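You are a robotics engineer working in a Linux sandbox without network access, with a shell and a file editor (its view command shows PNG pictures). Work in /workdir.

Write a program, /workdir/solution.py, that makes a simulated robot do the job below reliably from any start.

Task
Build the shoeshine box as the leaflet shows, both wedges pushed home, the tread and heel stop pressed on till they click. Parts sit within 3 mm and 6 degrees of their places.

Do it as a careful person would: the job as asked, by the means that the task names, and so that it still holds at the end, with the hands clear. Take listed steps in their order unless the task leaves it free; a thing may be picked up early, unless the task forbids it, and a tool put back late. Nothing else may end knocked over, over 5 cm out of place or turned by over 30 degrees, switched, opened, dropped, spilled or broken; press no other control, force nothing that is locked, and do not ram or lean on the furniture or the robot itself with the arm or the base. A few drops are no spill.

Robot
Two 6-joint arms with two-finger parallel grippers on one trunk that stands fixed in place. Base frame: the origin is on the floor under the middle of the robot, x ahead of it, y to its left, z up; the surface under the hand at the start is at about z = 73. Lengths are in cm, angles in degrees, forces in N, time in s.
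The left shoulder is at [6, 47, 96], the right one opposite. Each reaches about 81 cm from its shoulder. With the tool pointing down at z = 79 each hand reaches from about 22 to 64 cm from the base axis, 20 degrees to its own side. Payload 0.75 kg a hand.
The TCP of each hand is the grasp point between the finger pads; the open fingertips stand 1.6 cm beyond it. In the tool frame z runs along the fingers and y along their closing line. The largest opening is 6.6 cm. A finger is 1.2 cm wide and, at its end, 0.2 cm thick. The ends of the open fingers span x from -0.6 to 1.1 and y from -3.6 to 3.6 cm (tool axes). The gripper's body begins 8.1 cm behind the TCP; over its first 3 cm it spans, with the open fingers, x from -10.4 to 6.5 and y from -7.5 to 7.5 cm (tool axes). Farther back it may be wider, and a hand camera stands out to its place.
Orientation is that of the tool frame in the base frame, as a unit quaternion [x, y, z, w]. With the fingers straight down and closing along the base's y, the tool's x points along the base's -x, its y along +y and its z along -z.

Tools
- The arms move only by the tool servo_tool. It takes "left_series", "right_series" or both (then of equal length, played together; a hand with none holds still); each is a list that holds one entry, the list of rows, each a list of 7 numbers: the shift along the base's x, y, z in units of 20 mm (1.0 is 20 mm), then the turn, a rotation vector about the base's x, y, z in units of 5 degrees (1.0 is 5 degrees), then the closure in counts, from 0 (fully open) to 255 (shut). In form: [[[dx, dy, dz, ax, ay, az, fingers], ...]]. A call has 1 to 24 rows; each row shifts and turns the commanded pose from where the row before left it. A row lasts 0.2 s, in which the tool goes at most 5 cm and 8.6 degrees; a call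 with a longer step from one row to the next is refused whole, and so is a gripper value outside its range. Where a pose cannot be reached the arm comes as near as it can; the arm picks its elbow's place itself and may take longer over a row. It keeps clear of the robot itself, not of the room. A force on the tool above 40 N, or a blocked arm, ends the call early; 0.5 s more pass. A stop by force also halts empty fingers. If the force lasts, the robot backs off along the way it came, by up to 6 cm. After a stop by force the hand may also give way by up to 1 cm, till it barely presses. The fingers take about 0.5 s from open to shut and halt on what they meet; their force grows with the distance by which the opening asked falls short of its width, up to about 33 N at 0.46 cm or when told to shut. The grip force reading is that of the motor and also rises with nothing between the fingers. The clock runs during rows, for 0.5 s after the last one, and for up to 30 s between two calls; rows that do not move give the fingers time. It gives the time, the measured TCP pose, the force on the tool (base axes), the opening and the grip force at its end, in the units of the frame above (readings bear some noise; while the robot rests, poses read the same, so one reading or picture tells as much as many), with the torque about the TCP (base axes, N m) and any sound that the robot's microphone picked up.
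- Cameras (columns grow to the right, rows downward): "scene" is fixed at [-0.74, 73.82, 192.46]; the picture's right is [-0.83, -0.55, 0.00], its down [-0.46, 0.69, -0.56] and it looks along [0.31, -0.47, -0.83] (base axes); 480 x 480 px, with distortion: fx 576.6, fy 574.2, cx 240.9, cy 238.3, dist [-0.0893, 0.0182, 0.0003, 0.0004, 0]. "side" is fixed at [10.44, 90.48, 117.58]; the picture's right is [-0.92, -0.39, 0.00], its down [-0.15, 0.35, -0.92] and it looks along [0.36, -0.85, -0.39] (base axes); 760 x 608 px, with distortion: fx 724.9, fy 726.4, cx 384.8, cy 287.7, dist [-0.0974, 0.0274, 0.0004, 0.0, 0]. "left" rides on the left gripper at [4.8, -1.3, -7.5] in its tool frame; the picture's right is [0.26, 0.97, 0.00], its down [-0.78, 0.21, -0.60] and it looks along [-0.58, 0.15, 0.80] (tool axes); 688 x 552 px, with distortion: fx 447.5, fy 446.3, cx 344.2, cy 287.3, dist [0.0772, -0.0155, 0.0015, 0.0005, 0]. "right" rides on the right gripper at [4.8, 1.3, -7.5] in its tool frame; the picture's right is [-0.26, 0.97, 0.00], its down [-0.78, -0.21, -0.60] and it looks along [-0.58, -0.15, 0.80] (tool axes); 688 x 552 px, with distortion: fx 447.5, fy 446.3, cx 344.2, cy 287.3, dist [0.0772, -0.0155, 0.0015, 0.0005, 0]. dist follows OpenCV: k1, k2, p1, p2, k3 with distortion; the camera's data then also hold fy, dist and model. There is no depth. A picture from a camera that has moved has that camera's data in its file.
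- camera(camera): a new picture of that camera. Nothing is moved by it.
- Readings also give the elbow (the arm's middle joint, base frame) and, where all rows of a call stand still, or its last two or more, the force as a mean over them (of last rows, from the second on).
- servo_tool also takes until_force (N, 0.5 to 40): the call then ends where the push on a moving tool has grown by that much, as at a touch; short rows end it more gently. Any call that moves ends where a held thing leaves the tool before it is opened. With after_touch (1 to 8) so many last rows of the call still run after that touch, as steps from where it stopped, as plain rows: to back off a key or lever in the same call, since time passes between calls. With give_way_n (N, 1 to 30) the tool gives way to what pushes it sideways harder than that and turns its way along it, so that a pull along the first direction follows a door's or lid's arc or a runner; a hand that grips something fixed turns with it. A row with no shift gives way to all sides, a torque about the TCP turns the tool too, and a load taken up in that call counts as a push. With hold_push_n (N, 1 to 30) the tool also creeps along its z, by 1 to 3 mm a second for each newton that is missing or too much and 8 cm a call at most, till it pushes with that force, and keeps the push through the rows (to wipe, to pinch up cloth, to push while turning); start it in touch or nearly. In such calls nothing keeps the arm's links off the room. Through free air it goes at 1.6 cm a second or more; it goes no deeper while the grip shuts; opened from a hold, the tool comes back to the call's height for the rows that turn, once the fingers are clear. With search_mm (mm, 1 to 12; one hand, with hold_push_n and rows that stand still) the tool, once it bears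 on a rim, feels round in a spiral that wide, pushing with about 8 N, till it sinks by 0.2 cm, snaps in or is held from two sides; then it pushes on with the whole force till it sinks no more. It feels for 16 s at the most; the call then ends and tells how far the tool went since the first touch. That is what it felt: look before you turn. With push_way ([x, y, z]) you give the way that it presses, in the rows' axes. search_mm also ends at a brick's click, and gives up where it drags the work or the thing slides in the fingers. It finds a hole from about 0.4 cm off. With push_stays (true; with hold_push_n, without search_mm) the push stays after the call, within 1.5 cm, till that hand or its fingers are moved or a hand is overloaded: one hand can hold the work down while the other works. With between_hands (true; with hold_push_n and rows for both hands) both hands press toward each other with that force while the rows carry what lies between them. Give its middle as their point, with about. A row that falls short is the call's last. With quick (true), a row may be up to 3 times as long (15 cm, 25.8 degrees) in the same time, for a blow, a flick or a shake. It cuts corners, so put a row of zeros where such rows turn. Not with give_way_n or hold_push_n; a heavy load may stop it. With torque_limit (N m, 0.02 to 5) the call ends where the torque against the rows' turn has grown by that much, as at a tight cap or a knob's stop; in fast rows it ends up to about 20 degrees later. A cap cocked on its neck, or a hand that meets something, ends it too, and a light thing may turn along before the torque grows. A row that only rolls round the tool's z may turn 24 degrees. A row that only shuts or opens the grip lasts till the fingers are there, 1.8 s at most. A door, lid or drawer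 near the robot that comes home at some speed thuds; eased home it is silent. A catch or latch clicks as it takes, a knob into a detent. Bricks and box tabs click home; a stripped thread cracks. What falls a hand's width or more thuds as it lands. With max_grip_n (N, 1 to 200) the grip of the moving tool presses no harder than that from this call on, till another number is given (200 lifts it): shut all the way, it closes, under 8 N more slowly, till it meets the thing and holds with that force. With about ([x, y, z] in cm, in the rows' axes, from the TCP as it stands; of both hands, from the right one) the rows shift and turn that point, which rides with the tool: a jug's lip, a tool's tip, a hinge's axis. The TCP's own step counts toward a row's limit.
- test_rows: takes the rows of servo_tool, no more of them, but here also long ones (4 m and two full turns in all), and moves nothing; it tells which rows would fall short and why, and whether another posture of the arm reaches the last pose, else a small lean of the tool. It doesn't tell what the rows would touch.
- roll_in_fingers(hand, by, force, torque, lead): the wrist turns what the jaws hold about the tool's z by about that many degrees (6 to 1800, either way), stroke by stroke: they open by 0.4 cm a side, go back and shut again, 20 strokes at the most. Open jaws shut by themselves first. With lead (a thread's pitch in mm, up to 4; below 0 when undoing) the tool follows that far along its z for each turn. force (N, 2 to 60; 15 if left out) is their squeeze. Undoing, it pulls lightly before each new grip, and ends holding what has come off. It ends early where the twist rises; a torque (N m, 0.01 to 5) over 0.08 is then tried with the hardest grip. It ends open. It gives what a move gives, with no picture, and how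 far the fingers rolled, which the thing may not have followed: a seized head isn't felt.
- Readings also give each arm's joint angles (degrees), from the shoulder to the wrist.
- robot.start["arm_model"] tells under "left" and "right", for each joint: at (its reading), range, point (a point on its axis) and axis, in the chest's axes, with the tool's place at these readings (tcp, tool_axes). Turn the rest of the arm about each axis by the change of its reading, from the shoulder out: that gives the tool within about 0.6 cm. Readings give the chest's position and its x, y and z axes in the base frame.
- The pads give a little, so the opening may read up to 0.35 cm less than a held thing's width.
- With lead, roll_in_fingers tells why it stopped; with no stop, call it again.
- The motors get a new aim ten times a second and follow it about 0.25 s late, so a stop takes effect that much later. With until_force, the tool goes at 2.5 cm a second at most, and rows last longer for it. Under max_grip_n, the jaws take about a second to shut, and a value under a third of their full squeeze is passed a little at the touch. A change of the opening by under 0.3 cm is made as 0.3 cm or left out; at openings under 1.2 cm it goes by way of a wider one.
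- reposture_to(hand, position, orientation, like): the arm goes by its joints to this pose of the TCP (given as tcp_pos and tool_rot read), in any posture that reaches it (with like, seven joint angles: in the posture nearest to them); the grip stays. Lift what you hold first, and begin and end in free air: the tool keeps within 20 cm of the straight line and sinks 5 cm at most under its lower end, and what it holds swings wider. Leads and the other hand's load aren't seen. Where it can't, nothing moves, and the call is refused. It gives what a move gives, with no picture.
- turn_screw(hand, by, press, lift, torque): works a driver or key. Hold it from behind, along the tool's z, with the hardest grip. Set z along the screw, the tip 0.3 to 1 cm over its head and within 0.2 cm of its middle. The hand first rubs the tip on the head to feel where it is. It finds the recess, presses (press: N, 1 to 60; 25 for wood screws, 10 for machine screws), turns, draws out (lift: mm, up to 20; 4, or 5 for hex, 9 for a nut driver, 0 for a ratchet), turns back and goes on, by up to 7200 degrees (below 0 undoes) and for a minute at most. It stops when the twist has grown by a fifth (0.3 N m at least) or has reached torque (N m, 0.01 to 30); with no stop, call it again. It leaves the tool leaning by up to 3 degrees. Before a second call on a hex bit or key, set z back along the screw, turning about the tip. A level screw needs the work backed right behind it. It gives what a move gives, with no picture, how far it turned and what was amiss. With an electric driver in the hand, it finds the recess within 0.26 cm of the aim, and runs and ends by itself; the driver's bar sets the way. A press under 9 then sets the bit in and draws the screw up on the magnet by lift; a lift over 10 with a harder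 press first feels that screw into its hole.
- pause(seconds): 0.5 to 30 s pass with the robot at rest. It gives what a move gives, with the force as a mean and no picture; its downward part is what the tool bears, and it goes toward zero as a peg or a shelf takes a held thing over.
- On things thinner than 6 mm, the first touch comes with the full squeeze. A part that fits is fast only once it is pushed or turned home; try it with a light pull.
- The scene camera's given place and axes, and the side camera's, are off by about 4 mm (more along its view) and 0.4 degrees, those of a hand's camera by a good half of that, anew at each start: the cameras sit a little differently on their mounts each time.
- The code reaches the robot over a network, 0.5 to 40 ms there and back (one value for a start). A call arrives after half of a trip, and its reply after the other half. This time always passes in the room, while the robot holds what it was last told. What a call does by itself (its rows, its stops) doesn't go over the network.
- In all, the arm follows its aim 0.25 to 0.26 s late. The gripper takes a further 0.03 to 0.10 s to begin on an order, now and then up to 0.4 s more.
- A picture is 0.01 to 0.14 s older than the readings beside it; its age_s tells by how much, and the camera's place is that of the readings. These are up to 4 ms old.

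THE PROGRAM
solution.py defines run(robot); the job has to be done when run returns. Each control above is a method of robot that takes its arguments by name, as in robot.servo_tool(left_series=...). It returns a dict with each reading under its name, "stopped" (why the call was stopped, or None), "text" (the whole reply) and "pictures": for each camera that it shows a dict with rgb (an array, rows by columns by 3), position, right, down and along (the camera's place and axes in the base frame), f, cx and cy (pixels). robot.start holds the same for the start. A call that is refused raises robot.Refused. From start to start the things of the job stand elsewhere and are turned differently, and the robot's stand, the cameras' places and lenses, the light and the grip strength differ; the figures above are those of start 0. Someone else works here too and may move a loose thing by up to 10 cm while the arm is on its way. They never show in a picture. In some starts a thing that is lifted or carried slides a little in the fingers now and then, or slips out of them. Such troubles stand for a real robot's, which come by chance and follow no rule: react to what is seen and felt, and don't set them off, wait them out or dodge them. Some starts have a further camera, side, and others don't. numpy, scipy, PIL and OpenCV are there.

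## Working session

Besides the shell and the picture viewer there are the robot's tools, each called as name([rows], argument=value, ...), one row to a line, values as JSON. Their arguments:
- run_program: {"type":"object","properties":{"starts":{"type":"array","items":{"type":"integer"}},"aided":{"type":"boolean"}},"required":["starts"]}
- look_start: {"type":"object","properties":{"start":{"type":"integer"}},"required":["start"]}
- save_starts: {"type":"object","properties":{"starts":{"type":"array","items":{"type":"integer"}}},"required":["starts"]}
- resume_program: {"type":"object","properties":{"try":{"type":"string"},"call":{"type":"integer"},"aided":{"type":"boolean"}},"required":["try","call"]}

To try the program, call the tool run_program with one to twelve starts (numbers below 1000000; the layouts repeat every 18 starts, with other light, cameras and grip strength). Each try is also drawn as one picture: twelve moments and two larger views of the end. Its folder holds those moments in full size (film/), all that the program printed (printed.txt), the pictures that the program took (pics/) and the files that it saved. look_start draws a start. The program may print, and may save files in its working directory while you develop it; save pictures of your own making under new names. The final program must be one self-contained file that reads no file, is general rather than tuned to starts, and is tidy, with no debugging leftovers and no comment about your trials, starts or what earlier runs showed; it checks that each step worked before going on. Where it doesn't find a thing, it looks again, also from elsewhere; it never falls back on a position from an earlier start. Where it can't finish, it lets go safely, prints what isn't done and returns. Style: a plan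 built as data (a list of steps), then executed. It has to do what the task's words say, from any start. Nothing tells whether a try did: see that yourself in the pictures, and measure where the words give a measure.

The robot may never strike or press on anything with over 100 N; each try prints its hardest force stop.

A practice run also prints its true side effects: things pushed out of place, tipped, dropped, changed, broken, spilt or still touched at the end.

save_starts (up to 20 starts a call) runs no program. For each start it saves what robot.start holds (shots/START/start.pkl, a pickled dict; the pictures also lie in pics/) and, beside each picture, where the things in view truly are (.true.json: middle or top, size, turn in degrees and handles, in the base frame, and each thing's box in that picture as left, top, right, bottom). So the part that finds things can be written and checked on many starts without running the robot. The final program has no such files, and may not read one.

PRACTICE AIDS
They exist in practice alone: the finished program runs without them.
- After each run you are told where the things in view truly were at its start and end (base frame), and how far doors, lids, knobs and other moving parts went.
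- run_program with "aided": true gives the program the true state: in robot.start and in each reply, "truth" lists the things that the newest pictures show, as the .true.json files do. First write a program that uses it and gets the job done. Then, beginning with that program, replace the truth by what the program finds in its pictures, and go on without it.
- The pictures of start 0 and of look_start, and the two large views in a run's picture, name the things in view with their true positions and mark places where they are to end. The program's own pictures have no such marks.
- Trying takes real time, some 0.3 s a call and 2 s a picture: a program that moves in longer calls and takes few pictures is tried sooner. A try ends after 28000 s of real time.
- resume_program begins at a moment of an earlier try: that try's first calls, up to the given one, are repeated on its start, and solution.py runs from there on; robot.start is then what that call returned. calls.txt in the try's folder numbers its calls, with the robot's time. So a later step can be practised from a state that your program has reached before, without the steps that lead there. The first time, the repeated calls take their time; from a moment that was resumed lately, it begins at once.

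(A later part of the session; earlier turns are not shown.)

```bash
cd /workdir; cat > src/30_motion.py <<'E'


# ---------------------------------------------------------------- driving the soft arms

SAG = np.array([(0.05, -0.36, 0.04, 0, -0.05, 0), (0, 1.74, 0.85, 2.3, 1.8, 0)])
FRICTION = np.array([(0.08, 0.07, 0.31, 0.08, 0.12, 0.08), (0, 0.84, 0.14, 0, 0, 0)])
WIDEST = 6.6
ROW_UNITS = np.array([2, 2, 2, 5, 5, 5])


class Arm:
    """What is known of one arm: its readings, the pose it was last told, and what it holds."""

    def __init__(self, side, calibration):
        self.side, self.calibration = side, calibration
        self.reading = self.opening = self.aim = self.held = self.grasp = None
        self.closure, self.trim, self.adrift = 0, np.zeros(6), True

    @property
    def q(self):
        return self.reading + self.calibration[self.side][:6]

    @property
    def tool(self):
        return forward(self.side, self.q)

    @property
    def posture(self):
        return Posture(self.side, self.q, self.opening)

    def read(self, reply):
        rotation = Rotation.from_quat(reply[self.side + "_tool_rot"]).as_matrix()
        self.reading = solve(self.side, frame(rotation, reply[self.side + "_tcp_pos"]))
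        joints = np.delete(reply[self.side + "_joint angles"], 2)
        if not np.abs(self.reading - joints).max() < 0.3:
            self.reading = joints
        self.opening = reply[self.side + "_opening"]
        if self.held:
            self.held.pose = self.tool @ self.grasp

    def aim_for(self, q, way=0.0):
        """The pose to ask for, so that joints that are going this way (-1 to 1 each) truly come to q."""
        load = -joint_twists(self.side, q, carry(forward(self.side, q), -12 * Z))[2]
        lag = SAG[0] + SAG[1] * load - way * (FRICTION[0] + FRICTION[1] * np.abs(load)) + self.trim
        return forward(self.side, q - self.calibration[self.side][:6] - lag)

    def aims_along(self, path, dwell):
        """Aims for a path of joint angles that make up for sag and friction, and then rest on its end."""
        way, aims = np.zeros(6), []
        for step, q in zip(np.diff(np.vstack([self.q, path]), axis=0), path):
            way = np.clip(way + step / 0.1, -1, 1)
            aims.append(self.aim_for(q, way))
        return aims + aims[-1:] * dwell + [self.aim_for(path[-1])]

    def rows_to(self, aims):
        rows = []
        for aim in aims:
            for pose in between(self.aim, aim, 4.8, 8.3):
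                rows.append([*(twist_to(self.aim, pose) / ROW_UNITS).tolist(), self.closure])
                self.aim = pose
        return rows


class Rig:
    """The robot's controls, with the readings kept up to date."""

    def __init__(self, robot):
        self.robot = robot
        self.calibration = {side: np.zeros(12) for side in SIDES}
        self.arms = {side: Arm(side, self.calibration) for side in SIDES}
        self.reply = robot.start
        for arm in self.arms.values():
            arm.read(robot.start)
            arm.aim = arm.aim_for(arm.q)

    def other(self, arm):
        return next(a for a in self.arms.values() if a is not arm)

    def call(self, control, **arguments):
        try:
            self.reply = getattr(self.robot, control)(**arguments)
        except self.robot.Refused as refusal:
            raise Trouble(f"{control} was refused: {refusal}") from refusal
        for arm in self.arms.values():
            arm.read(self.reply)
        return self.reply

    def picture(self, arm):
        picture = self.robot.camera(camera=arm.side)["pictures"][arm.side]
        return View(arm.side, picture, {a.side: (a.reading, a.opening) for a in self.arms.values()}, self.calibration)

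    def play(self, aims, **options):
        """Sends each arm through its aims. Returns why it was cut short, if it was."""
        series = {arm: arm.rows_to(poses) for arm, poses in aims.items()}
        count = max(map(len, series.values()))
        for arm, rows in series.items():
            rows += [[0] * 6 + [arm.closure]] * (count - len(rows))
        for first in range(0, count, 24):
            reply = self.call("servo_tool", **{f"{arm.side}_series": [rows[first:first + 24]]
                                               for arm, rows in series.items()}, **options)
            short = reply["stopped"] or next((key for key in reply if "out of reach" in key), None)
            if short:
                for arm in series:
                    arm.aim, arm.adrift = forward(arm.side, arm.reading), True
                return short
        return None

    def anchor(self, arm):
        """Makes the pose that the arm was last told known exactly."""
        aim = arm.aim_for(arm.q)
        self.call("reposture_to", hand=arm.side, position=aim[:3, 3].tolist(),
                  orientation=Rotation.from_matrix(aim[:3, :3]).as_quat().tolist())
        arm.aim, arm.adrift = aim, False

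    def follow(self, arm, path, dwell=0):
        """Goes through free air along a path of joint angles."""
        short = self.play({arm: arm.aims_along(path, dwell)})
        if short:
            raise Trouble(f"the {arm.side} arm stopped: {short}")

    def line(self, arm, goal, step=1.0, start=None):
        """Joint angles along the straight way of the tool to a goal."""
        path = solve(arm.side, between(arm.tool if start is None else start, goal, step, 3 * step))
        if np.isnan(path).any():
            raise Trouble(f"the {arm.side} arm is too short")
        return path

    def slide(self, arm, goal, step=1.0):
        self.follow(arm, self.line(arm, goal, step), dwell=2)

    def grip(self, arm, opening):
        arm.closure = int(np.clip(round(255 * (1 - opening / WIDEST)), 0, 255))
        self.play({arm: [arm.aim] * 3})
E
cat > dev/build.py <<'E'
import glob, sys
src=''.join(open(f).read() for f in sorted(glob.glob('/workdir/src/*.py')))
for extra in sys.argv[1:]: src+='\n\n'+open(extra).read()
open('/workdir/solution.py','w').write(src); compile(src,'solution.py','exec')
E
cat > dev/logw.py <<'E'
import pickle, sys, time
cv2.setNumThreads(1); np.set_printoptions(precision=2,suppress=True,linewidth=200)
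class Log:
    def __init__(s,robot):
        s.robot=robot; s.start=robot.start; s.Refused=robot.Refused; s.f=open('log.pkl','wb'); s.n=0; s.truth={}
        s.put('start',{},robot.start)
    def put(s,name,kw,r):
        r=dict(r)
        for t in r.get('truth',[]): s.truth.setdefault((t['name'],tuple(np.round(np.array(t['centre'])/1.0))),t)
        if name=='camera': r.pop('text',None)
        r['pictures']={c:{k:(v if k!='rgb' else cv2.imencode('.jpg',v[...,::-1],[cv2.IMWRITE_JPEG_QUALITY,97,cv2.IMWRITE_JPEG_SAMPLING_FACTOR,cv2.IMWRITE_JPEG_SAMPLING_FACTOR_444])[1]) for k,v in p.items()} for c,p in r['pictures'].items()}
        pickle.dump((name,kw,r),s.f); s.f.flush()
    def __getattr__(s,name):
        def call(**kw):
            r=getattr(s.robot,name)(**kw); s.n+=1; s.put(name,kw,r); return r
        return call
E
cat > /tmp/e1.py <<'E'
def run(robot):
    sys.stdout=open('out.txt','w',buffering=1)
    rig=Rig(Log(robot)); L,R=rig.arms.values()
    def goq(a,q): rig.follow(a,np.linspace(a.q,q,int(np.abs(q-a.q).max()/3)+2)[1:])
    for a in (L,R):
        rig.slide(a,frame(a.tool[:3,:3],[*a.tool[:2,3],107]),2); goq(a,np.array([-5,-25,110,0,90,0.])); rig.anchor(a)
    rng=np.random.default_rng(0)
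    for a,q0 in ((L,[50,15,60,0,70,-30]),(R,[20,0,90,10,80,40])):
        goq(a,np.array(q0,float)); T0=forward(a.side,q0); print(a.side,T0[:3,3])
        e=lambda G: np.r_[twist_to(G,a.tool)[:3]*10,twist_to(G,a.tool)[3:]]
        print('arrive',e(T0))
        for k in range(3): rig.call('pause',seconds=3); print('pause',e(T0),a.q-q0)
        for k in range(4): rig.play({a:[a.aim]*2}); print('still',e(T0))
        for k in range(6): rig.play({a:[shifted(a.aim,[0,0,.001])]*2}); print('tiny',e(T0))
        for k in range(5):
            G=shifted(T0,rng.normal(0,1,3)*[.2,.2,0]); rig.slide(a,shifted(G,2*Z)); print(' up',e(shifted(G,2*Z)))
            for j in range(4):
                rig.slide(a,G,.5); print(k,j,e(G),a.q-solve(a.side,G)); a.trim+=.4*(a.q-solve(a.side,G))
        goq(a,np.array([-5,-25,110,0,90,0.]))
    print(rig.reply['text'])
E
python dev/build.py dev/logw.py /tmp/e1.py
```

```text
(no output)
```

run_program(starts=[3], aided=true)

```text
start 3: the program ran to its end; ended at 149 s after 86 calls; force stops 0; side effects: none; picture: runs/009_start3/film.png
truly, at the start (base frame, cm): box floor middle [56.7, -2.0, 73.8], turned -91.0 degrees; red side board middle [42.9, 28.6, 77.3], turned -100.0 degrees; red side board middle [48.2, 27.7, 77.3], turned -100.0 degrees; divider middle [53.6, 26.7, 77.3], turned -100.0 degrees; divider middle [58.9, 25.8, 77.3], turned -100.0 degrees; end board middle [64.2, 24.8, 83.2], turned -100.0 degrees; end board middle [69.5, 23.9, 83.2], turned -100.0 degrees; bridge board middle [34.8, -6.7, 73.7], turned -91.0 degrees; red wedge middle [51.2, -23.2, 73.8], turned 119.0 degrees; pillar middle [44.3, -29.1, 75.8], turned 22.0 degrees; red wedge middle [43.9, -36.9, 73.8], turned -42.0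 degrees; pillar middle [33.4, -32.4, 75.8], turned -18.0 degrees; footrest middle [36.0, -52.3, 73.6], turned -89.0 degrees; brass heel stop middle [39.3, -35.9, 73.7], turned 2.0 degrees; rubber tread middle [53.4, -14.9, 75.5], turned -7.0 degrees
truly, at the end (base frame, cm): box floor middle [56.7, -2.0, 73.8], turned -91.0 degrees; red side board middle [42.9, 28.6, 77.3], turned -100.0 degrees; red side board middle [48.2, 27.7, 77.3], turned -100.0 degrees; divider middle [53.6, 26.7, 77.3], turned -100.0 degrees; divider middle [58.9, 25.8, 77.3], turned -100.0 degrees; end board middle [64.2, 24.8, 83.2], turned -100.0 degrees; end board middle [69.5, 23.9, 83.2], turned -100.0 degrees; bridge board middle [34.8, -6.7, 73.7], turned -91.0 degrees; red wedge middle [51.2, -23.2, 73.8], turned 119.0 degrees; pillar middle [44.3, -29.1, 75.8], turned 22.0 degrees; red wedge middle [43.9, -36.9, 73.8], turned -42.0 degrees; pillar middle [33.4, -32.4, 75.8], turned -18.0 degrees; footrest middle [36.0, -52.3, 73.6], turned -89.0 degrees; brass heel stop middle [39.3, -35.9, 73.7], turned 2.0 degrees; rubber tread middle [53.4, -14.9, 75.5], turned -7.0 degrees; timer knob middle [39.5, 48.0, 73.9], turned -40.0 degrees
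```

```bash
cd /workdir; cat runs/009*/out.txt
```

```text
left [ 40.68   5.67 114.84]
arrive [-2.18  1.58  1.79  0.02 -0.02 -0.03]
pause [-1.98  1.38  2.19 -0.04 -0.07  0.04] [ 0.11 -0.48  0.3  -0.12  0.1   0.15]
pause [-1.88  1.28  2.59 -0.12 -0.19 -0.02] [ 0.11 -0.53  0.35 -0.11 -0.03  0.07]
pause [-1.68  1.18  2.79 -0.12 -0.19 -0.02] [ 0.09 -0.47  0.22 -0.11  0.04  0.06]
still [-1.68  1.18  2.89 -0.12 -0.19 -0.02]
still [-1.58  1.18  2.89 -0.2  -0.12 -0.05]
still [-1.58  1.08  2.89 -0.2  -0.12 -0.05]
still [-1.58  1.08  2.99 -0.22 -0.27  0.07]
tiny [-1.58  1.08  2.99 -0.22 -0.27  0.07]
tiny [-1.48  1.08  2.99 -0.22 -0.27  0.07]
tiny [-1.48  1.08  3.09 -0.22 -0.27  0.07]
tiny [-1.48  1.08  3.09 -0.22 -0.27  0.07]
tiny [-1.48  0.98  3.09 -0.22 -0.27  0.07]
tiny [-1.38  0.98  3.09 -0.22 -0.27  0.07]
 up [-1.64  0.85  3.09 -0.2  -0.12 -0.05]
0 0 [-0.34  1.75  0.79 -0.19 -0.01 -0.25] [-0.23 -0.44  0.55  0.39 -0.25 -0.46]
0 1 [ 0.16  1.45  0.99  0.13 -0.08  0.34] [ 0.01 -0.14 -0.02 -0.35  0.2   0.32]
0 2 [-1.34 -0.15  1.09 -0.12  0.08 -0.25] [ 0.03 -0.14  0.    0.25  0.1  -0.19]
0 3 [ 0.26 -0.25 -0.31  0.02 -0.02 -0.03] [-0.    0.07 -0.04 -0.01 -0.02 -0.04]
 up [ 1.21 -0.75 -0.21 -0.05  0.08  0.  ]
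1 0 [ 0.41 -0.65 -1.51  0.02 -0.02 -0.03] [ 0.02  0.09  0.17 -0.02 -0.25 -0.02]
1 1 [ 0.31 -0.55 -1.31  0.02 -0.02 -0.03] [ 0.02  0.07  0.16 -0.02 -0.22 -0.02]
1 2 [ 0.11 -0.45  2.59 -0.2  -0.12 -0.05] [-0.    0.08 -0.54  0.07  0.23 -0.05]
1 3 [ 0.11 -0.15  1.29 -0.13 -0.04 -0.06] [-0.04  0.03 -0.25  0.11  0.1  -0.08]
 up [-0.29  0.49 -0.81  0.1   0.09  0.03]
2 0 [ 0.21 -0.11 -2.31  0.1   0.09  0.03] [-0.01  0.02  0.38 -0.01 -0.26  0.03]
2 1 [ 0.21 -0.51 -0.01 -0.13 -0.04 -0.06] [-0.01  0.03  0.01  0.1  -0.16 -0.06]
2 2 [ 0.11 -0.41 -0.11  0.02 -0.02 -0.03] [ 0.03  0.09 -0.11 -0.03  0.02 -0.01]
2 3 [ 0.11 -0.31 -0.01 -0.13 -0.04 -0.06] [-0.02 -0.03  0.09  0.1  -0.19 -0.07]
 up [ 0.45  0.63 -0.41  0.23  0.18  0.28]
3 0 [ 0.45 -0.17 -2.31  0.07  0.13  0.19] [-0.    0.07  0.3  -0.06 -0.23  0.21]
3 1 [ 0.45  0.33 -0.21  0.    0.05  0.19] [-0.04  0.02 -0.   -0.06  0.02  0.17]
3 2 [-0.05  0.33  1.09  0.    0.05  0.19] [ 0.01  0.03 -0.27 -0.09  0.28  0.22]
3 3 [ 0.05  0.23 -0.51  0.    0.05  0.19] [ 0.01 -0.04  0.14 -0.09 -0.07  0.22]
 up [-0.23  2.02  0.79  0.27 -0.01  0.17]
4 0 [ 0.67  0.62 -1.01  0.2  -0.13  0.11] [-0.01 -0.02  0.2  -0.26 -0.11  0.04]
4 1 [-0.13  1.32  2.69  0.2  -0.13  0.11] [ 0.02 -0.04 -0.51 -0.27  0.61  0.06]
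4 2 [-0.63 -0.48  0.59  0.    0.   -0.3 ] [ 0.03  0.03 -0.16  0.17  0.13 -0.29]
4 3 [-0.43 -0.08 -1.91  0.09  0.25 -0.01] [-0.    0.01  0.27  0.13 -0.06  0.03]
right [ 41.88 -30.31 106.63]
arrive [-2.08 -1.83  0.8  -0.16  0.12 -0.02]
pause [-1.68 -1.53  1.3  -0.05  0.1  -0.01] [-0.13 -0.33  0.13 -0.    0.33 -0.06]
pause [-0.98 -1.63  1.4  -0.05  0.1  -0.01] [-0.18 -0.21 -0.03  0.01  0.38 -0.11]
pause [-0.88 -1.53  1.5   0.04 -0.03 -0.02] [-0.19 -0.29  0.06  0.05  0.21 -0.14]
still [-0.88 -1.53  1.5   0.04 -0.03 -0.02]
still [-0.78 -1.53  1.5   0.04 -0.03 -0.02]
still [-0.78 -1.43  1.6   0.04 -0.03 -0.02]
still [-0.78 -1.43  1.6   0.04 -0.03 -0.02]
tiny [-0.68 -1.43  1.6   0.04 -0.03 -0.02]
tiny [-0.68 -1.43  1.6   0.04 -0.03 -0.02]
tiny [-0.68 -1.33  1.6   0.04 -0.03 -0.02]
tiny [-0.68 -1.33  1.6   0.04 -0.03 -0.02]
tiny [-0.68 -1.33  1.6   0.04 -0.03 -0.02]
tiny [-0.58 -1.33  1.6   0.04 -0.03 -0.02]
 up [-0.31 -0.04  1.4   0.06  0.08 -0.01]
0 0 [-0.81 -0.64 -0.1   0.05 -0.   -0.25] [-0.05 -0.23  0.3   0.01 -0.12  0.18]
0 1 [-0.11 -0.44  0.2   0.04 -0.04  0.09] [-0.08 -0.07  0.06  0.05 -0.01 -0.18]
0 2 [ 0.29 -0.24  1.    0.03 -0.06  0.2 ] [-0.08  0.02 -0.2   0.06  0.17 -0.26]
0 3 [ 0.59 -0.14  1.    0.11 -0.29  0.07] [-0.06 -0.09 -0.04  0.03 -0.15 -0.16]
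 up [-0.6  -0.32 -1.8  -0.27  0.14 -0.02]
1 0 [ 0.1  -0.52 -0.5  -0.29  0.06 -0.26] [ 0.08  0.05 -0.02 -0.31  0.06  0.35]
1 1 [-0.2   0.28 -0.3  -0.07 -0.02  0.09] [ 0.09 -0.    0.05 -0.08 -0.04 -0.01]
1 2 [-0.7   0.08 -0.3  -0.04  0.19  0.22] [ 0.01  0.03  0.01  0.06  0.19 -0.18]
1 3 [-0.5  -0.12  0.1  -0.16  0.15 -0.24] [ 0.08  0.   -0.05 -0.16  0.19  0.37]
 up [-0.01  1.1  -0.6   0.02 -0.14 -0.04]
2 0 [ 0.69  0.9  -0.3   0.27 -0.06 -0.13] [-0.01  0.07  0.01  0.22 -0.25  0.07]
2 1 [ 0.69 -0.4  -0.1  -0.07 -0.01 -0.03] [-0.06  0.11 -0.12 -0.07  0.03 -0.02]
2 2 [ 0.09  0.6  -0.3   0.06  0.1  -0.12] [ 0.05  0.08 -0.04  0.06 -0.    0.17]
2 3 [ 0.69 -0.4  -0.7  -0.18  0.01 -0.03] [-0.    0.14 -0.06 -0.17 -0.01  0.03]
 up [-0.98  0.88 -0.5   0.07  0.15  0.34]
3 0 [-0.28 -0.22  0.4   0.15 -0.08  0.2 ] [-0.1  -0.12  0.1   0.17 -0.04 -0.32]
3 1 [-0.28 -0.22  0.4   0.15 -0.08  0.2 ] [-0.1  -0.12  0.1   0.17 -0.04 -0.32]
3 2 [-0.18  0.68 -0.6   0.05  0.05  0.21] [ 0.05  0.06  0.05  0.1  -0.04 -0.17]
3 3 [ 0.02  0.08 -0.7  -0.16  0.15 -0.24] [ 0.08  0.11 -0.03 -0.15  0.06  0.35]
 up [ 1.67  0.19 -0.9   0.15 -0.05 -0.02]
4 0 [-0.93 -1.21  0.2  -0.07 -0.01 -0.03] [-0.09 -0.24  0.24 -0.06  0.03 -0.06]
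4 1 [-0.13 -0.11  0.1   0.02 -0.13 -0.15] [ 0.02 -0.13  0.15 -0.05 -0.17  0.14]
4 2 [-0.13  0.19  0.3   0.14 -0.15 -0.14] [ 0.01 -0.15  0.15  0.06 -0.21  0.12]
4 3 [ 0.07  0.09  0.1  -0.16  0.12 -0.02] [ 0.07  0.13 -0.2  -0.13  0.23  0.13]
clock: 149.2
left_tcp_pos: [30.27, 49.12, 108.51]
left_tool_rot: [-0.044, 0.998, 0.002, 0.046]
left_wrist_force: [0.4, 0.5, -0.4]
left_torque: [0.02, 0.0, -0.01]
left_opening: 6.6
left_finger_force: 0.1
left_joint angles: [-5.0, -25.1, 0.0, 109.9, 0.0, 90.0, 0.0]
left_elbow: [-1.3, 46.4, 125.7]
right_tcp_pos: [30.5, -48.91, 108.53]
right_tool_rot: [0.044, 0.998, 0.002, 0.044]
right_wrist_force: [7.4, -0.5, 3.0]
right_torque: [0.06, -0.2, 0.04]
right_opening: 6.6
right_finger_force: 0.0
right_joint angles: [-4.7, -24.5, 0.0, 109.4, 0.4, 90.2, 0.2]
right_elbow: [-1.0, -46.39, 125.81]
right joints allow a turn about the tool's z of: [170.0, -170.0]
chest position: [0.04, -0.01, 95.99]
chest axes: [[1.0, 0.0, 0.0], [0.0, 1.0, 0.0], [0.0, 0.0, 1.0]]
```

```bash
cd /workdir
cat > src/40_planning.py <<'E'


# ---------------------------------------------------------------- ways to hold the parts

PAD = np.array([0.22, 0.0, 0.8])
TIP_CORNERS = np.array([(-0.35, 0, 1.6), (0.8, 0, 1.6)])
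LEANS = np.arange(-60, 61, 7.5)


@dataclass
class Grasp:
    pose: np.ndarray
    width: float
    opening: float
    cost: float


def pointing(way, closing, pad, lowest=None):
    """The tool pose with its pads' middle at a point, or raised from there till its fingertips end at a height."""
    pose = frame(np.c_[np.cross(closing, way), closing, way], pad)
    pose[:3, 3] -= pose[:3, :3] @ PAD
    if lowest is not None:
        pose[2, 3] += lowest - carry(pose, TIP_CORNERS)[:, 2].min()
    return pose


def grasps(closing, width, pads, lowest=None, leans=LEANS, down=-Z, gap=0.8, cost=0.0):
    """Grasps across one width at each pad point (x, y, z, cost), with every lean and both ways round."""
    return [Grasp(pointing(turn(closing, lean) @ down, sign * closing, pad[:3], lowest), width,
                  min(width + 2 * gap, WIDEST), cost + pad[3])
            for pad in pads for lean in leans for sign in (1, -1)]


def spaced(offsets, height, cost_per_cm):
    return [(x, 0, height, abs(x) * cost_per_cm) for x in offsets]


ALL_ROUND = np.arange(-180, 180, 7.5)
GRASPS = {
    END: grasps(X, 3.0, [(0, 0, 15.6, 0)]) + grasps(Y, 1.2, [(0, 0, 14.4, 0)]),
    SIDE: grasps(Y, 0.9, spaced((0, -1.5, 1.5, -6.5, 6.5), 5.4, 0.4)),
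    DIVIDER: grasps(Y, 0.9, spaced((0, -2, 2, -3.5, 3.5), 5.4, 0.3)),
    BRIDGE: grasps(Y, 5.5, spaced((0, -1.5, 1.5, -3, 3), 0, 0.5), lowest=0.15),
    WEDGE: grasps(Y, 1.0, [(-2.4, 0, 0, 0), (-0.8, 0, 0, 0)], lowest=0.15)
    + grasps(X, 5.6, [(0, 0, 0, 0)], lowest=0.12, leans=LEANS[4:-4], cost=3),
    PILLAR: grasps(Y, 3.0, [(0, 0, 2.6, 0)], leans=ALL_ROUND),
    FOOTREST: grasps(Y, 4.0, [(-1.0, 0, 0, 0)], lowest=0.12),
    TREAD: grasps(Y, 4.4, [(0, 0, 0, 0)], lowest=0.1) + grasps(X, 6.2, [(0, 0, 0, 0)], lowest=0.1, cost=4),
    HEEL: grasps(X, 4.0, [(0, 0, 0.7, 0)], leans=ALL_ROUND) + grasps(Y, 1.4, [(0, 0, 0.7, 0)], leans=ALL_ROUND, cost=1),
}
DRAGS = {
    FLOOR: grasps(X, 1.84, spaced((-13.08, 13.08), 0, 0), lowest=0.35, leans=LEANS[3:-3], gap=0.5),
    BRIDGE: grasps(X, 4.3, spaced((-14.35, 14.35), 0, 0), lowest=0.3, leans=LEANS[6:-6], gap=0.5),
}


# ---------------------------------------------------------------- room to move

PARK = np.array([-5, -25, 110, 0, 90, 0.0])
EASY_LOW, EASY_HIGH = np.array([-100, -50, 58, -90, 35, -150]), np.array([100, 45, 130, 90, 105, 150])
HARD_LOW, HARD_HIGH = np.array([-120, -75, 30, -150, 14, -168]), np.array([120, 64, 152, 150, 119, 168])
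FAR = 4.0


def strain(arm, q):
    """How near joint angles come to the arm's limits: 0 when easy, endless when beyond them."""
    q = q - arm.calibration[arm.side][:6]
    over = np.maximum((EASY_LOW - q) / (EASY_LOW - HARD_LOW), (q - EASY_HIGH) / (HARD_HIGH - EASY_HIGH)).clip(0)
    return np.where((over <= 1).all(-1), 4 * (over ** 2).sum(-1), np.inf)


def placed(poses, balls):
    centres = carry(poses, balls[:, :3])
    return np.concatenate([centres, np.broadcast_to(balls[:, 3:], centres.shape[:-1] + (1,))], -1)


def points_of(kind):
    return np.c_[kind.skin, np.zeros(len(kind.skin))]


def ball_gap(balls, others):
    gaps = np.linalg.norm(balls[..., None, :3] - others[:, :3], axis=-1) - balls[..., None, 3] - others[:, 3]
    return gaps.min((-1, -2))


class Scene:
    """The things that have been found, and spots of whatever else stands about."""

    def __init__(self):
        self.things, self.clutter = [], None

    def of(self, *kinds):
        return [thing for thing in self.things if thing.kind in kinds]

    def but(self, *things):
        return [thing for thing in self.things if thing not in things]

    def gaps(self, balls, things, table=True):
        """For each set of balls, the least gap to the things, the clutter, the robot's stand and the table."""
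        centres, radii = balls[..., :3].reshape(-1, 3), balls[..., 3].ravel()
        gap = np.minimum(centres[:, 2] - radii - TABLE + 0.3, FAR) if table else np.full(len(radii), FAR)
        low, high = centres.min(0) - radii.max() - FAR, centres.max(0) + radii.max() + FAR
        for thing in [STAND, *things]:
            if (thing.middle + thing.kind.reach > low).all() and (thing.middle - thing.kind.reach < high).all():
                local = carry(inverse(thing.pose), centres)
                near = (np.abs(local - thing.kind.middle) - thing.kind.half).max(1) - radii < gap
                gap[near] = np.minimum(gap[near], thing.kind.distance(local[near]) - radii[near])
        if self.clutter is not None:
            gap = np.minimum(gap, self.clutter(centres) - radii)
        return gap.reshape(balls.shape[:-1]).min(-1)

    def room(self, arm, path, opening, things, load=None):
        """The gap round an arm, and round a load given as balls in the tool frame, at each of a path's postures."""
        tools = forward(arm.side, path)
        hand = placed(tools, hand_balls(arm.side, opening) + (0, 0, 0, 0))
        parts = [hand, link_balls(arm.side, path)] + ([] if load is None else [placed(tools, load)])
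        base = np.array([np.r_[shoulder(arm.side) - drop * Z, 7] for drop in (0, 7)])
        return np.minimum(self.gaps(np.concatenate(parts, -2), things), ball_gap(hand[:, -len(HAND_BALLS):], base))


def bulk(arm, q):
    """Balls that take in a whole arm, with its fingers and what they hold, for keeping the arms apart."""
    extra = [(0, 0, -4.5, 5.5), (0, 0, -0.5, 4)]
    if arm.held:
        skin = carry(arm.grasp, arm.held.kind.skin)
        extra += [(*point, 2) for point in skin[np.unique(np.round(skin / 3), axis=0, return_index=True)[1]]]
    hand = np.vstack([HAND_BALLS * (1, SIDES[arm.side], 1, 1), extra])
    return np.concatenate([placed(forward(arm.side, q), hand), link_balls(arm.side, q)], -2)


def stepped(side, stops):
    """A path that runs through joint angles in short steps."""
    pieces = []
    for start, end in zip(stops, stops[1:]):
        far = apart(forward(side, start), forward(side, end))[0]
        pieces.append(np.linspace(start, end, int(max(np.abs(end - start).max() / 4.5, far / 2.2)) + 2)[1:])
    return np.vstack(pieces)


def route(scene, arm, goal, other, margin=1.8):
    """A path of joint angles to the goal that keeps clear of all things and of the other arm, or None."""
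    things = scene.but(arm.held, other.held)
    load = np.c_[carry(arm.grasp, arm.held.kind.skin), np.zeros(len(arm.held.kind.skin))] if arm.held else None
    opening, obstacle = max(arm.opening, WIDEST * (1 - arm.closure / 255)), bulk(other, other.q)

    def gaps(path):
        return np.minimum(scene.room(arm, path, opening, things, load), ball_gap(bulk(arm, path), obstacle) - 1.5)

    ends = np.array([arm.q, goal])
    tools, end_gaps = forward(arm.side, ends), gaps(ends)

    def free(path):
        if not np.isfinite(strain(arm, path[1:-1])).all() and np.isfinite(strain(arm, ends)).all():
            return False
        places = forward(arm.side, path)[:, None, :3, 3]
        needed = np.minimum((end_gaps - 0.3 + 0.15 * np.linalg.norm(places - tools[:, :3, 3], axis=-1)).min(1), margin)
        return all((gaps(path[k::4]) >= needed[k::4]).all() for k in range(min(4, len(path))))

    def raised(k, lift, pull):
        inward = unit((shoulder(arm.side) - tools[k, :3, 3]) * (1, 1, 0))
        return solve(arm.side, shifted(tools[k], lift * Z + pull * inward))

    random = np.random.default_rng(0)
    ways = [[]] + [[raised(0, a, a / 3), raised(1, b, b / 3)] for a, b in
                   ((3, 3), (7, 1), (1, 7), (7, 7), (13, 2), (2, 13), (13, 7), (7, 13), (13, 13), (20, 7), (7, 20))]
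    for _ in range(80):
        middle = ends.mean(0) + random.normal((0, -14, 0, 0, 0, 0), (14, 12, 14, 12, 12, 12))
        first, last = (raised(k, random.uniform(0, 12), random.uniform(0, 8)) for k in (0, 1))
        ways.append([first, middle, last])
    ways = [[ends[0], *way, goal] for way in ways if np.isfinite(way).all()]
    paths = (stepped(arm.side, way) for way in ways)
    return next((path for path in paths if free(path)), None)
E
python - <<'E'
import re
s=open('/workdir/src/10_parts.py').read()
s=s.replace("""        self.middle = (points.min(0) + points.max(0)) / 2
""","""        self.middle, self.half = (points.min(0) + points.max(0)) / 2, np.ptp(points, axis=0) / 2
""")
open('/workdir/src/10_parts.py','w').write(s)
E
cat > /tmp/site.py <<'E'
import os; os.environ['OMP_NUM_THREADS']=os.environ['OPENBLAS_NUM_THREADS']='1'
exec(open('/workdir/dev/lab.py').read())
arms={h:Arm(h,ZERO) for h in SIDES}; sc=Scene()
SEATS=[(END,at(11.5,0,1.7,90),'left',3),(END,at(-11.5,0,1.7,90),'left',3),(SIDE,at(0,6.2,1.7),'left',8.5),(SIDE,at(0,-6.2,1.7),'left',8.5),(DIVIDER,at(3.8,0,1.7,90),'left',8.5),(DIVIDER,at(-3.8,0,1.7,90),'left',8.5),
(BRIDGE,at(0,0,15.1),'right',6),(WEDGE,at(11.3,0,16.5,180),'left',1),(WEDGE,at(-11.3,0,16.5,0),'right',1),(PILLAR,at(5,0,16.5),'right',2.5),(PILLAR,at(-5,0,16.5),'right',2.5),(FOOTREST,at(0,0,20.1),'right',2.5),(TREAD,at(5,0,21.3),'right',2),(HEEL,at(-7.6,0,21.3,90),'right',2)]
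def best(site):
    things=[Thing(FLOOR,site)]; out=[]
    for k,seat,h,up in SEATS:
        G=GRASPS[k]; t=Thing(k,site@seat); P=np.array([t.pose@tw@g.pose for tw in k.twins[:12] for g in G]); n=len(G)
        lean=np.degrees(np.arccos(-P[:,2,2]))
        q=solve(h,P); q2=solve(h,shifted(P,up*Z)); c=np.maximum(strain(arms[h],q),strain(arms[h],q2))+np.tile([g.cost for g in G],len(P)//n)+(lean/40)**2
        r=(np.inf,0)
        for i in np.argsort(c)[:40]:
            if not np.isfinite(c[i]): break
            if sc.room(arms[h],np.array([q[i],(q[i]+q2[i])/2,q2[i]]),G[i%n].opening,things)[:].min()>.1: r=(c[i],lean[i]*(1 if G[i%n].width!=3.0 or k is not END else -1)); break
        out.append(r); things.append(t)
    return np.array(out)
for x in (36,40,44,48):
  for y in (-4,0,4):
    for yaw in (75,90,105):
        r=best(at(x,y,73,yaw)); print(x,y,yaw,'sum %.1f'%r[:,0].sum(),' '.join('%.1f/%d'%tuple(a) for a in r))
E
time python /tmp/site.py
```

```text
36 -4 75 sum 7.3 0.0/0 2.0/-52 0.0/7 2.4/37 0.9/37 1.5/22 0.0/7 0.0/0 0.0/0 0.1/14 0.0/0 0.0/0 0.2/14 0.0/0
36 -4 90 sum inf 0.0/0 1.8/-52 0.1/7 0.9/29 inf/0 3.9/29 0.0/0 0.0/0 0.0/0 0.1/14 0.0/0 0.0/0 0.2/14 0.0/0
36 -4 105 sum inf 0.0/0 1.9/-45 0.1/14 0.4/22 inf/0 inf/0 0.0/0 0.0/0 0.0/0 0.1/14 0.0/0 0.0/0 0.2/14 0.0/0
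36 0 75 sum inf 0.0/0 1.0/-37 0.0/0 1.0/29 inf/0 0.9/22 0.1/14 0.0/0 0.0/0 0.3/22 0.0/0 0.1/14 0.6/29 0.0/0
36 0 90 sum inf 0.0/0 0.9/-37 0.0/0 0.4/22 inf/0 1.2/22 0.1/14 0.0/0 0.0/0 0.3/22 0.0/0 0.1/14 0.6/22 0.0/0
36 0 105 sum inf 0.0/0 1.0/-37 0.0/7 0.2/14 inf/0 3.0/22 0.1/14 0.0/0 0.0/0 0.3/22 0.0/0 0.1/14 0.6/29 0.0/0
36 4 75 sum inf 0.0/0 0.6/-29 0.0/0 0.3/14 inf/0 inf/0 0.3/22 0.0/0 0.0/0 0.6/29 0.0/7 0.3/22 0.9/37 0.0/7
36 4 90 sum inf 0.0/0 0.6/-29 0.0/0 0.1/7 inf/0 inf/0 0.3/22 0.0/0 0.0/0 0.6/29 0.0/7 0.3/22 0.9/37 0.0/7
36 4 105 sum inf 0.0/0 0.6/-29 0.0/0 0.0/7 inf/0 1.0/22 0.5/22 0.0/0 0.0/0 0.6/29 0.1/14 0.5/22 1.1/37 0.1/14
40 -4 75 sum 14.1 0.0/7 3.9/-59 0.1/14 6.4/37 0.9/37 1.9/37 0.1/7 0.0/0 0.0/0 0.3/22 0.0/0 0.0/7 0.4/22 0.0/0
40 -4 90 sum 12.8 0.0/0 2.9/-59 0.2/14 1.9/37 0.9/37 6.1/45 0.1/7 0.0/0 0.0/0 0.3/22 0.0/0 0.0/7 0.4/22 0.0/0
40 -4 105 sum inf 0.0/0 2.7/-52 0.3/22 0.9/29 1.4/22 inf/0 0.1/14 0.0/0 0.0/0 0.2/14 0.0/0 0.1/14 0.5/22 0.0/0
40 0 75 sum inf 0.0/0 1.7/-45 0.0/0 2.6/37 inf/0 0.9/37 0.3/14 0.0/0 0.0/0 0.6/29 0.0/7 0.2/14 0.7/29 0.0/0
40 0 90 sum inf 0.0/0 1.4/-45 0.0/7 0.9/29 inf/0 1.7/37 0.3/22 0.0/0 0.0/0 0.6/29 0.0/7 0.3/14 0.8/29 0.0/7
40 0 105 sum inf 0.0/0 1.3/-45 0.1/7 0.4/22 inf/0 6.1/37 0.4/22 0.0/0 0.0/0 0.4/22 0.0/7 0.4/22 0.9/37 0.1/7
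40 4 75 sum inf 0.0/0 0.9/37 0.0/0 1.1/22 inf/0 0.9/37 0.6/29 0.0/0 0.0/0 0.9/37 0.1/14 0.5/22 1.2/37 0.1/7
40 4 90 sum inf 0.0/0 0.9/-37 0.0/0 0.4/22 inf/0 0.9/37 0.6/29 0.0/0 0.0/0 0.9/37 0.1/14 0.6/29 1.3/45 0.1/14
40 4 105 sum inf 0.0/0 0.9/-37 0.0/0 0.1/14 inf/0 1.4/22 0.9/37 0.0/0 0.0/0 0.8/29 0.2/14 0.9/37 1.8/52 0.3/22
44 -4 75 sum inf 0.1/14 inf/0 0.4/22 inf/0 0.9/37 2.9/45 0.1/14 0.2/14 0.0/0 0.6/29 0.0/7 0.1/14 0.6/29 0.0/0
44 -4 90 sum inf 0.0/7 6.3/-59 0.4/22 4.4/45 1.2/37 inf/0 0.3/14 0.0/0 0.0/0 0.4/22 0.0/7 0.2/14 0.7/29 0.0/7
44 -4 105 sum inf 0.0/0 4.9/-59 0.5/22 1.7/37 2.5/29 inf/0 0.4/22 0.0/0 0.0/0 0.3/22 0.0/7 0.4/22 0.9/37 0.1/14
44 0 75 sum inf 0.0/7 3.1/52 0.1/7 inf/0 0.9/22 1.2/37 0.4/22 0.0/0 0.0/0 0.9/37 0.1/14 0.3/22 0.9/37 0.0/7
44 0 90 sum 12.0 0.0/0 2.5/-52 0.1/14 2.2/37 0.9/37 2.9/37 0.6/29 0.0/0 0.0/0 0.7/29 0.1/14 0.6/29 1.3/45 0.1/14
44 0 105 sum inf 0.0/0 2.1/-52 0.2/14 0.9/29 1.0/22 inf/0 0.9/37 0.0/0 0.0/0 0.6/29 0.1/14 0.9/37 1.8/52 0.4/22
44 4 75 sum inf 0.0/0 1.2/37 0.0/0 3.5/37 inf/0 0.9/37 0.7/29 0.0/0 0.0/0 1.3/45 0.3/22 0.6/29 1.6/45 0.2/14
44 4 90 sum inf 0.0/0 1.3/-45 0.0/0 1.1/29 inf/0 1.1/37 0.9/37 0.0/0 0.0/0 1.3/45 0.3/22 0.9/37 1.9/52 0.3/22
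44 4 105 sum inf 0.0/0 1.3/-45 0.0/7 0.4/22 inf/0 2.8/29 2.2/45 0.0/0 0.2/14 1.0/37 0.3/22 1.6/45 4.4/52 0.9/37
48 -4 75 sum inf 0.3/22 inf/0 1.2/29 inf/0 1.3/37 4.8/45 0.4/22 0.9/29 0.0/0 0.8/29 0.1/14 0.3/22 0.9/37 0.0/7
48 -4 90 sum inf 0.2/14 inf/0 0.8/29 inf/0 2.0/37 inf/0 0.6/29 0.1/14 0.0/0 0.6/29 0.1/14 0.6/29 1.3/45 0.1/14
48 -4 105 sum inf 0.1/-7 inf/0 0.8/29 3.5/45 5.2/29 inf/0 1.1/37 0.0/0 0.0/7 0.6/29 0.1/14 1.1/37 2.0/52 0.6/29
48 0 75 sum inf 0.1/14 4.7/59 0.4/14 inf/0 0.9/37 1.9/37 0.7/29 0.4/22 0.0/0 1.2/37 0.3/14 0.6/29 1.5/45 0.1/14
48 0 90 sum 23.7 0.0/7 5.9/-59 0.3/22 5.8/45 1.0/37 5.2/45 0.9/37 0.0/0 0.0/0 1.0/37 0.3/22 0.9/37 1.9/52 0.3/22
48 0 105 sum inf 0.0/0 4.1/-59 0.4/22 2.0/37 1.5/22 inf/0 2.5/45 0.0/0 0.4/22 0.9/37 0.3/22 2.0/52 5.3/52 1.3/37
48 4 75 sum inf 0.0/7 1.7/45 0.0/7 inf/0 0.9/22 1.0/37 1.1/37 0.0/7 0.0/0 1.9/52 0.5/22 1.0/37 2.4/52 0.3/22
48 4 90 sum 20.5 0.0/0 2.6/-52 0.1/7 2.9/37 0.9/37 1.8/37 2.1/45 0.0/0 0.1/14 1.6/45 0.6/29 1.5/45 5.8/52 0.7/29
48 4 105 sum 33.0 0.0/0 2.0/-52 0.1/14 1.1/29 0.9/37 6.1/45 6.0/45 0.0/0 0.9/29 1.3/45 0.6/29 4.9/52 7.0/59 2.1/52
real	0m5.346s
user	0m4.687s
sys	0m0.238s
```

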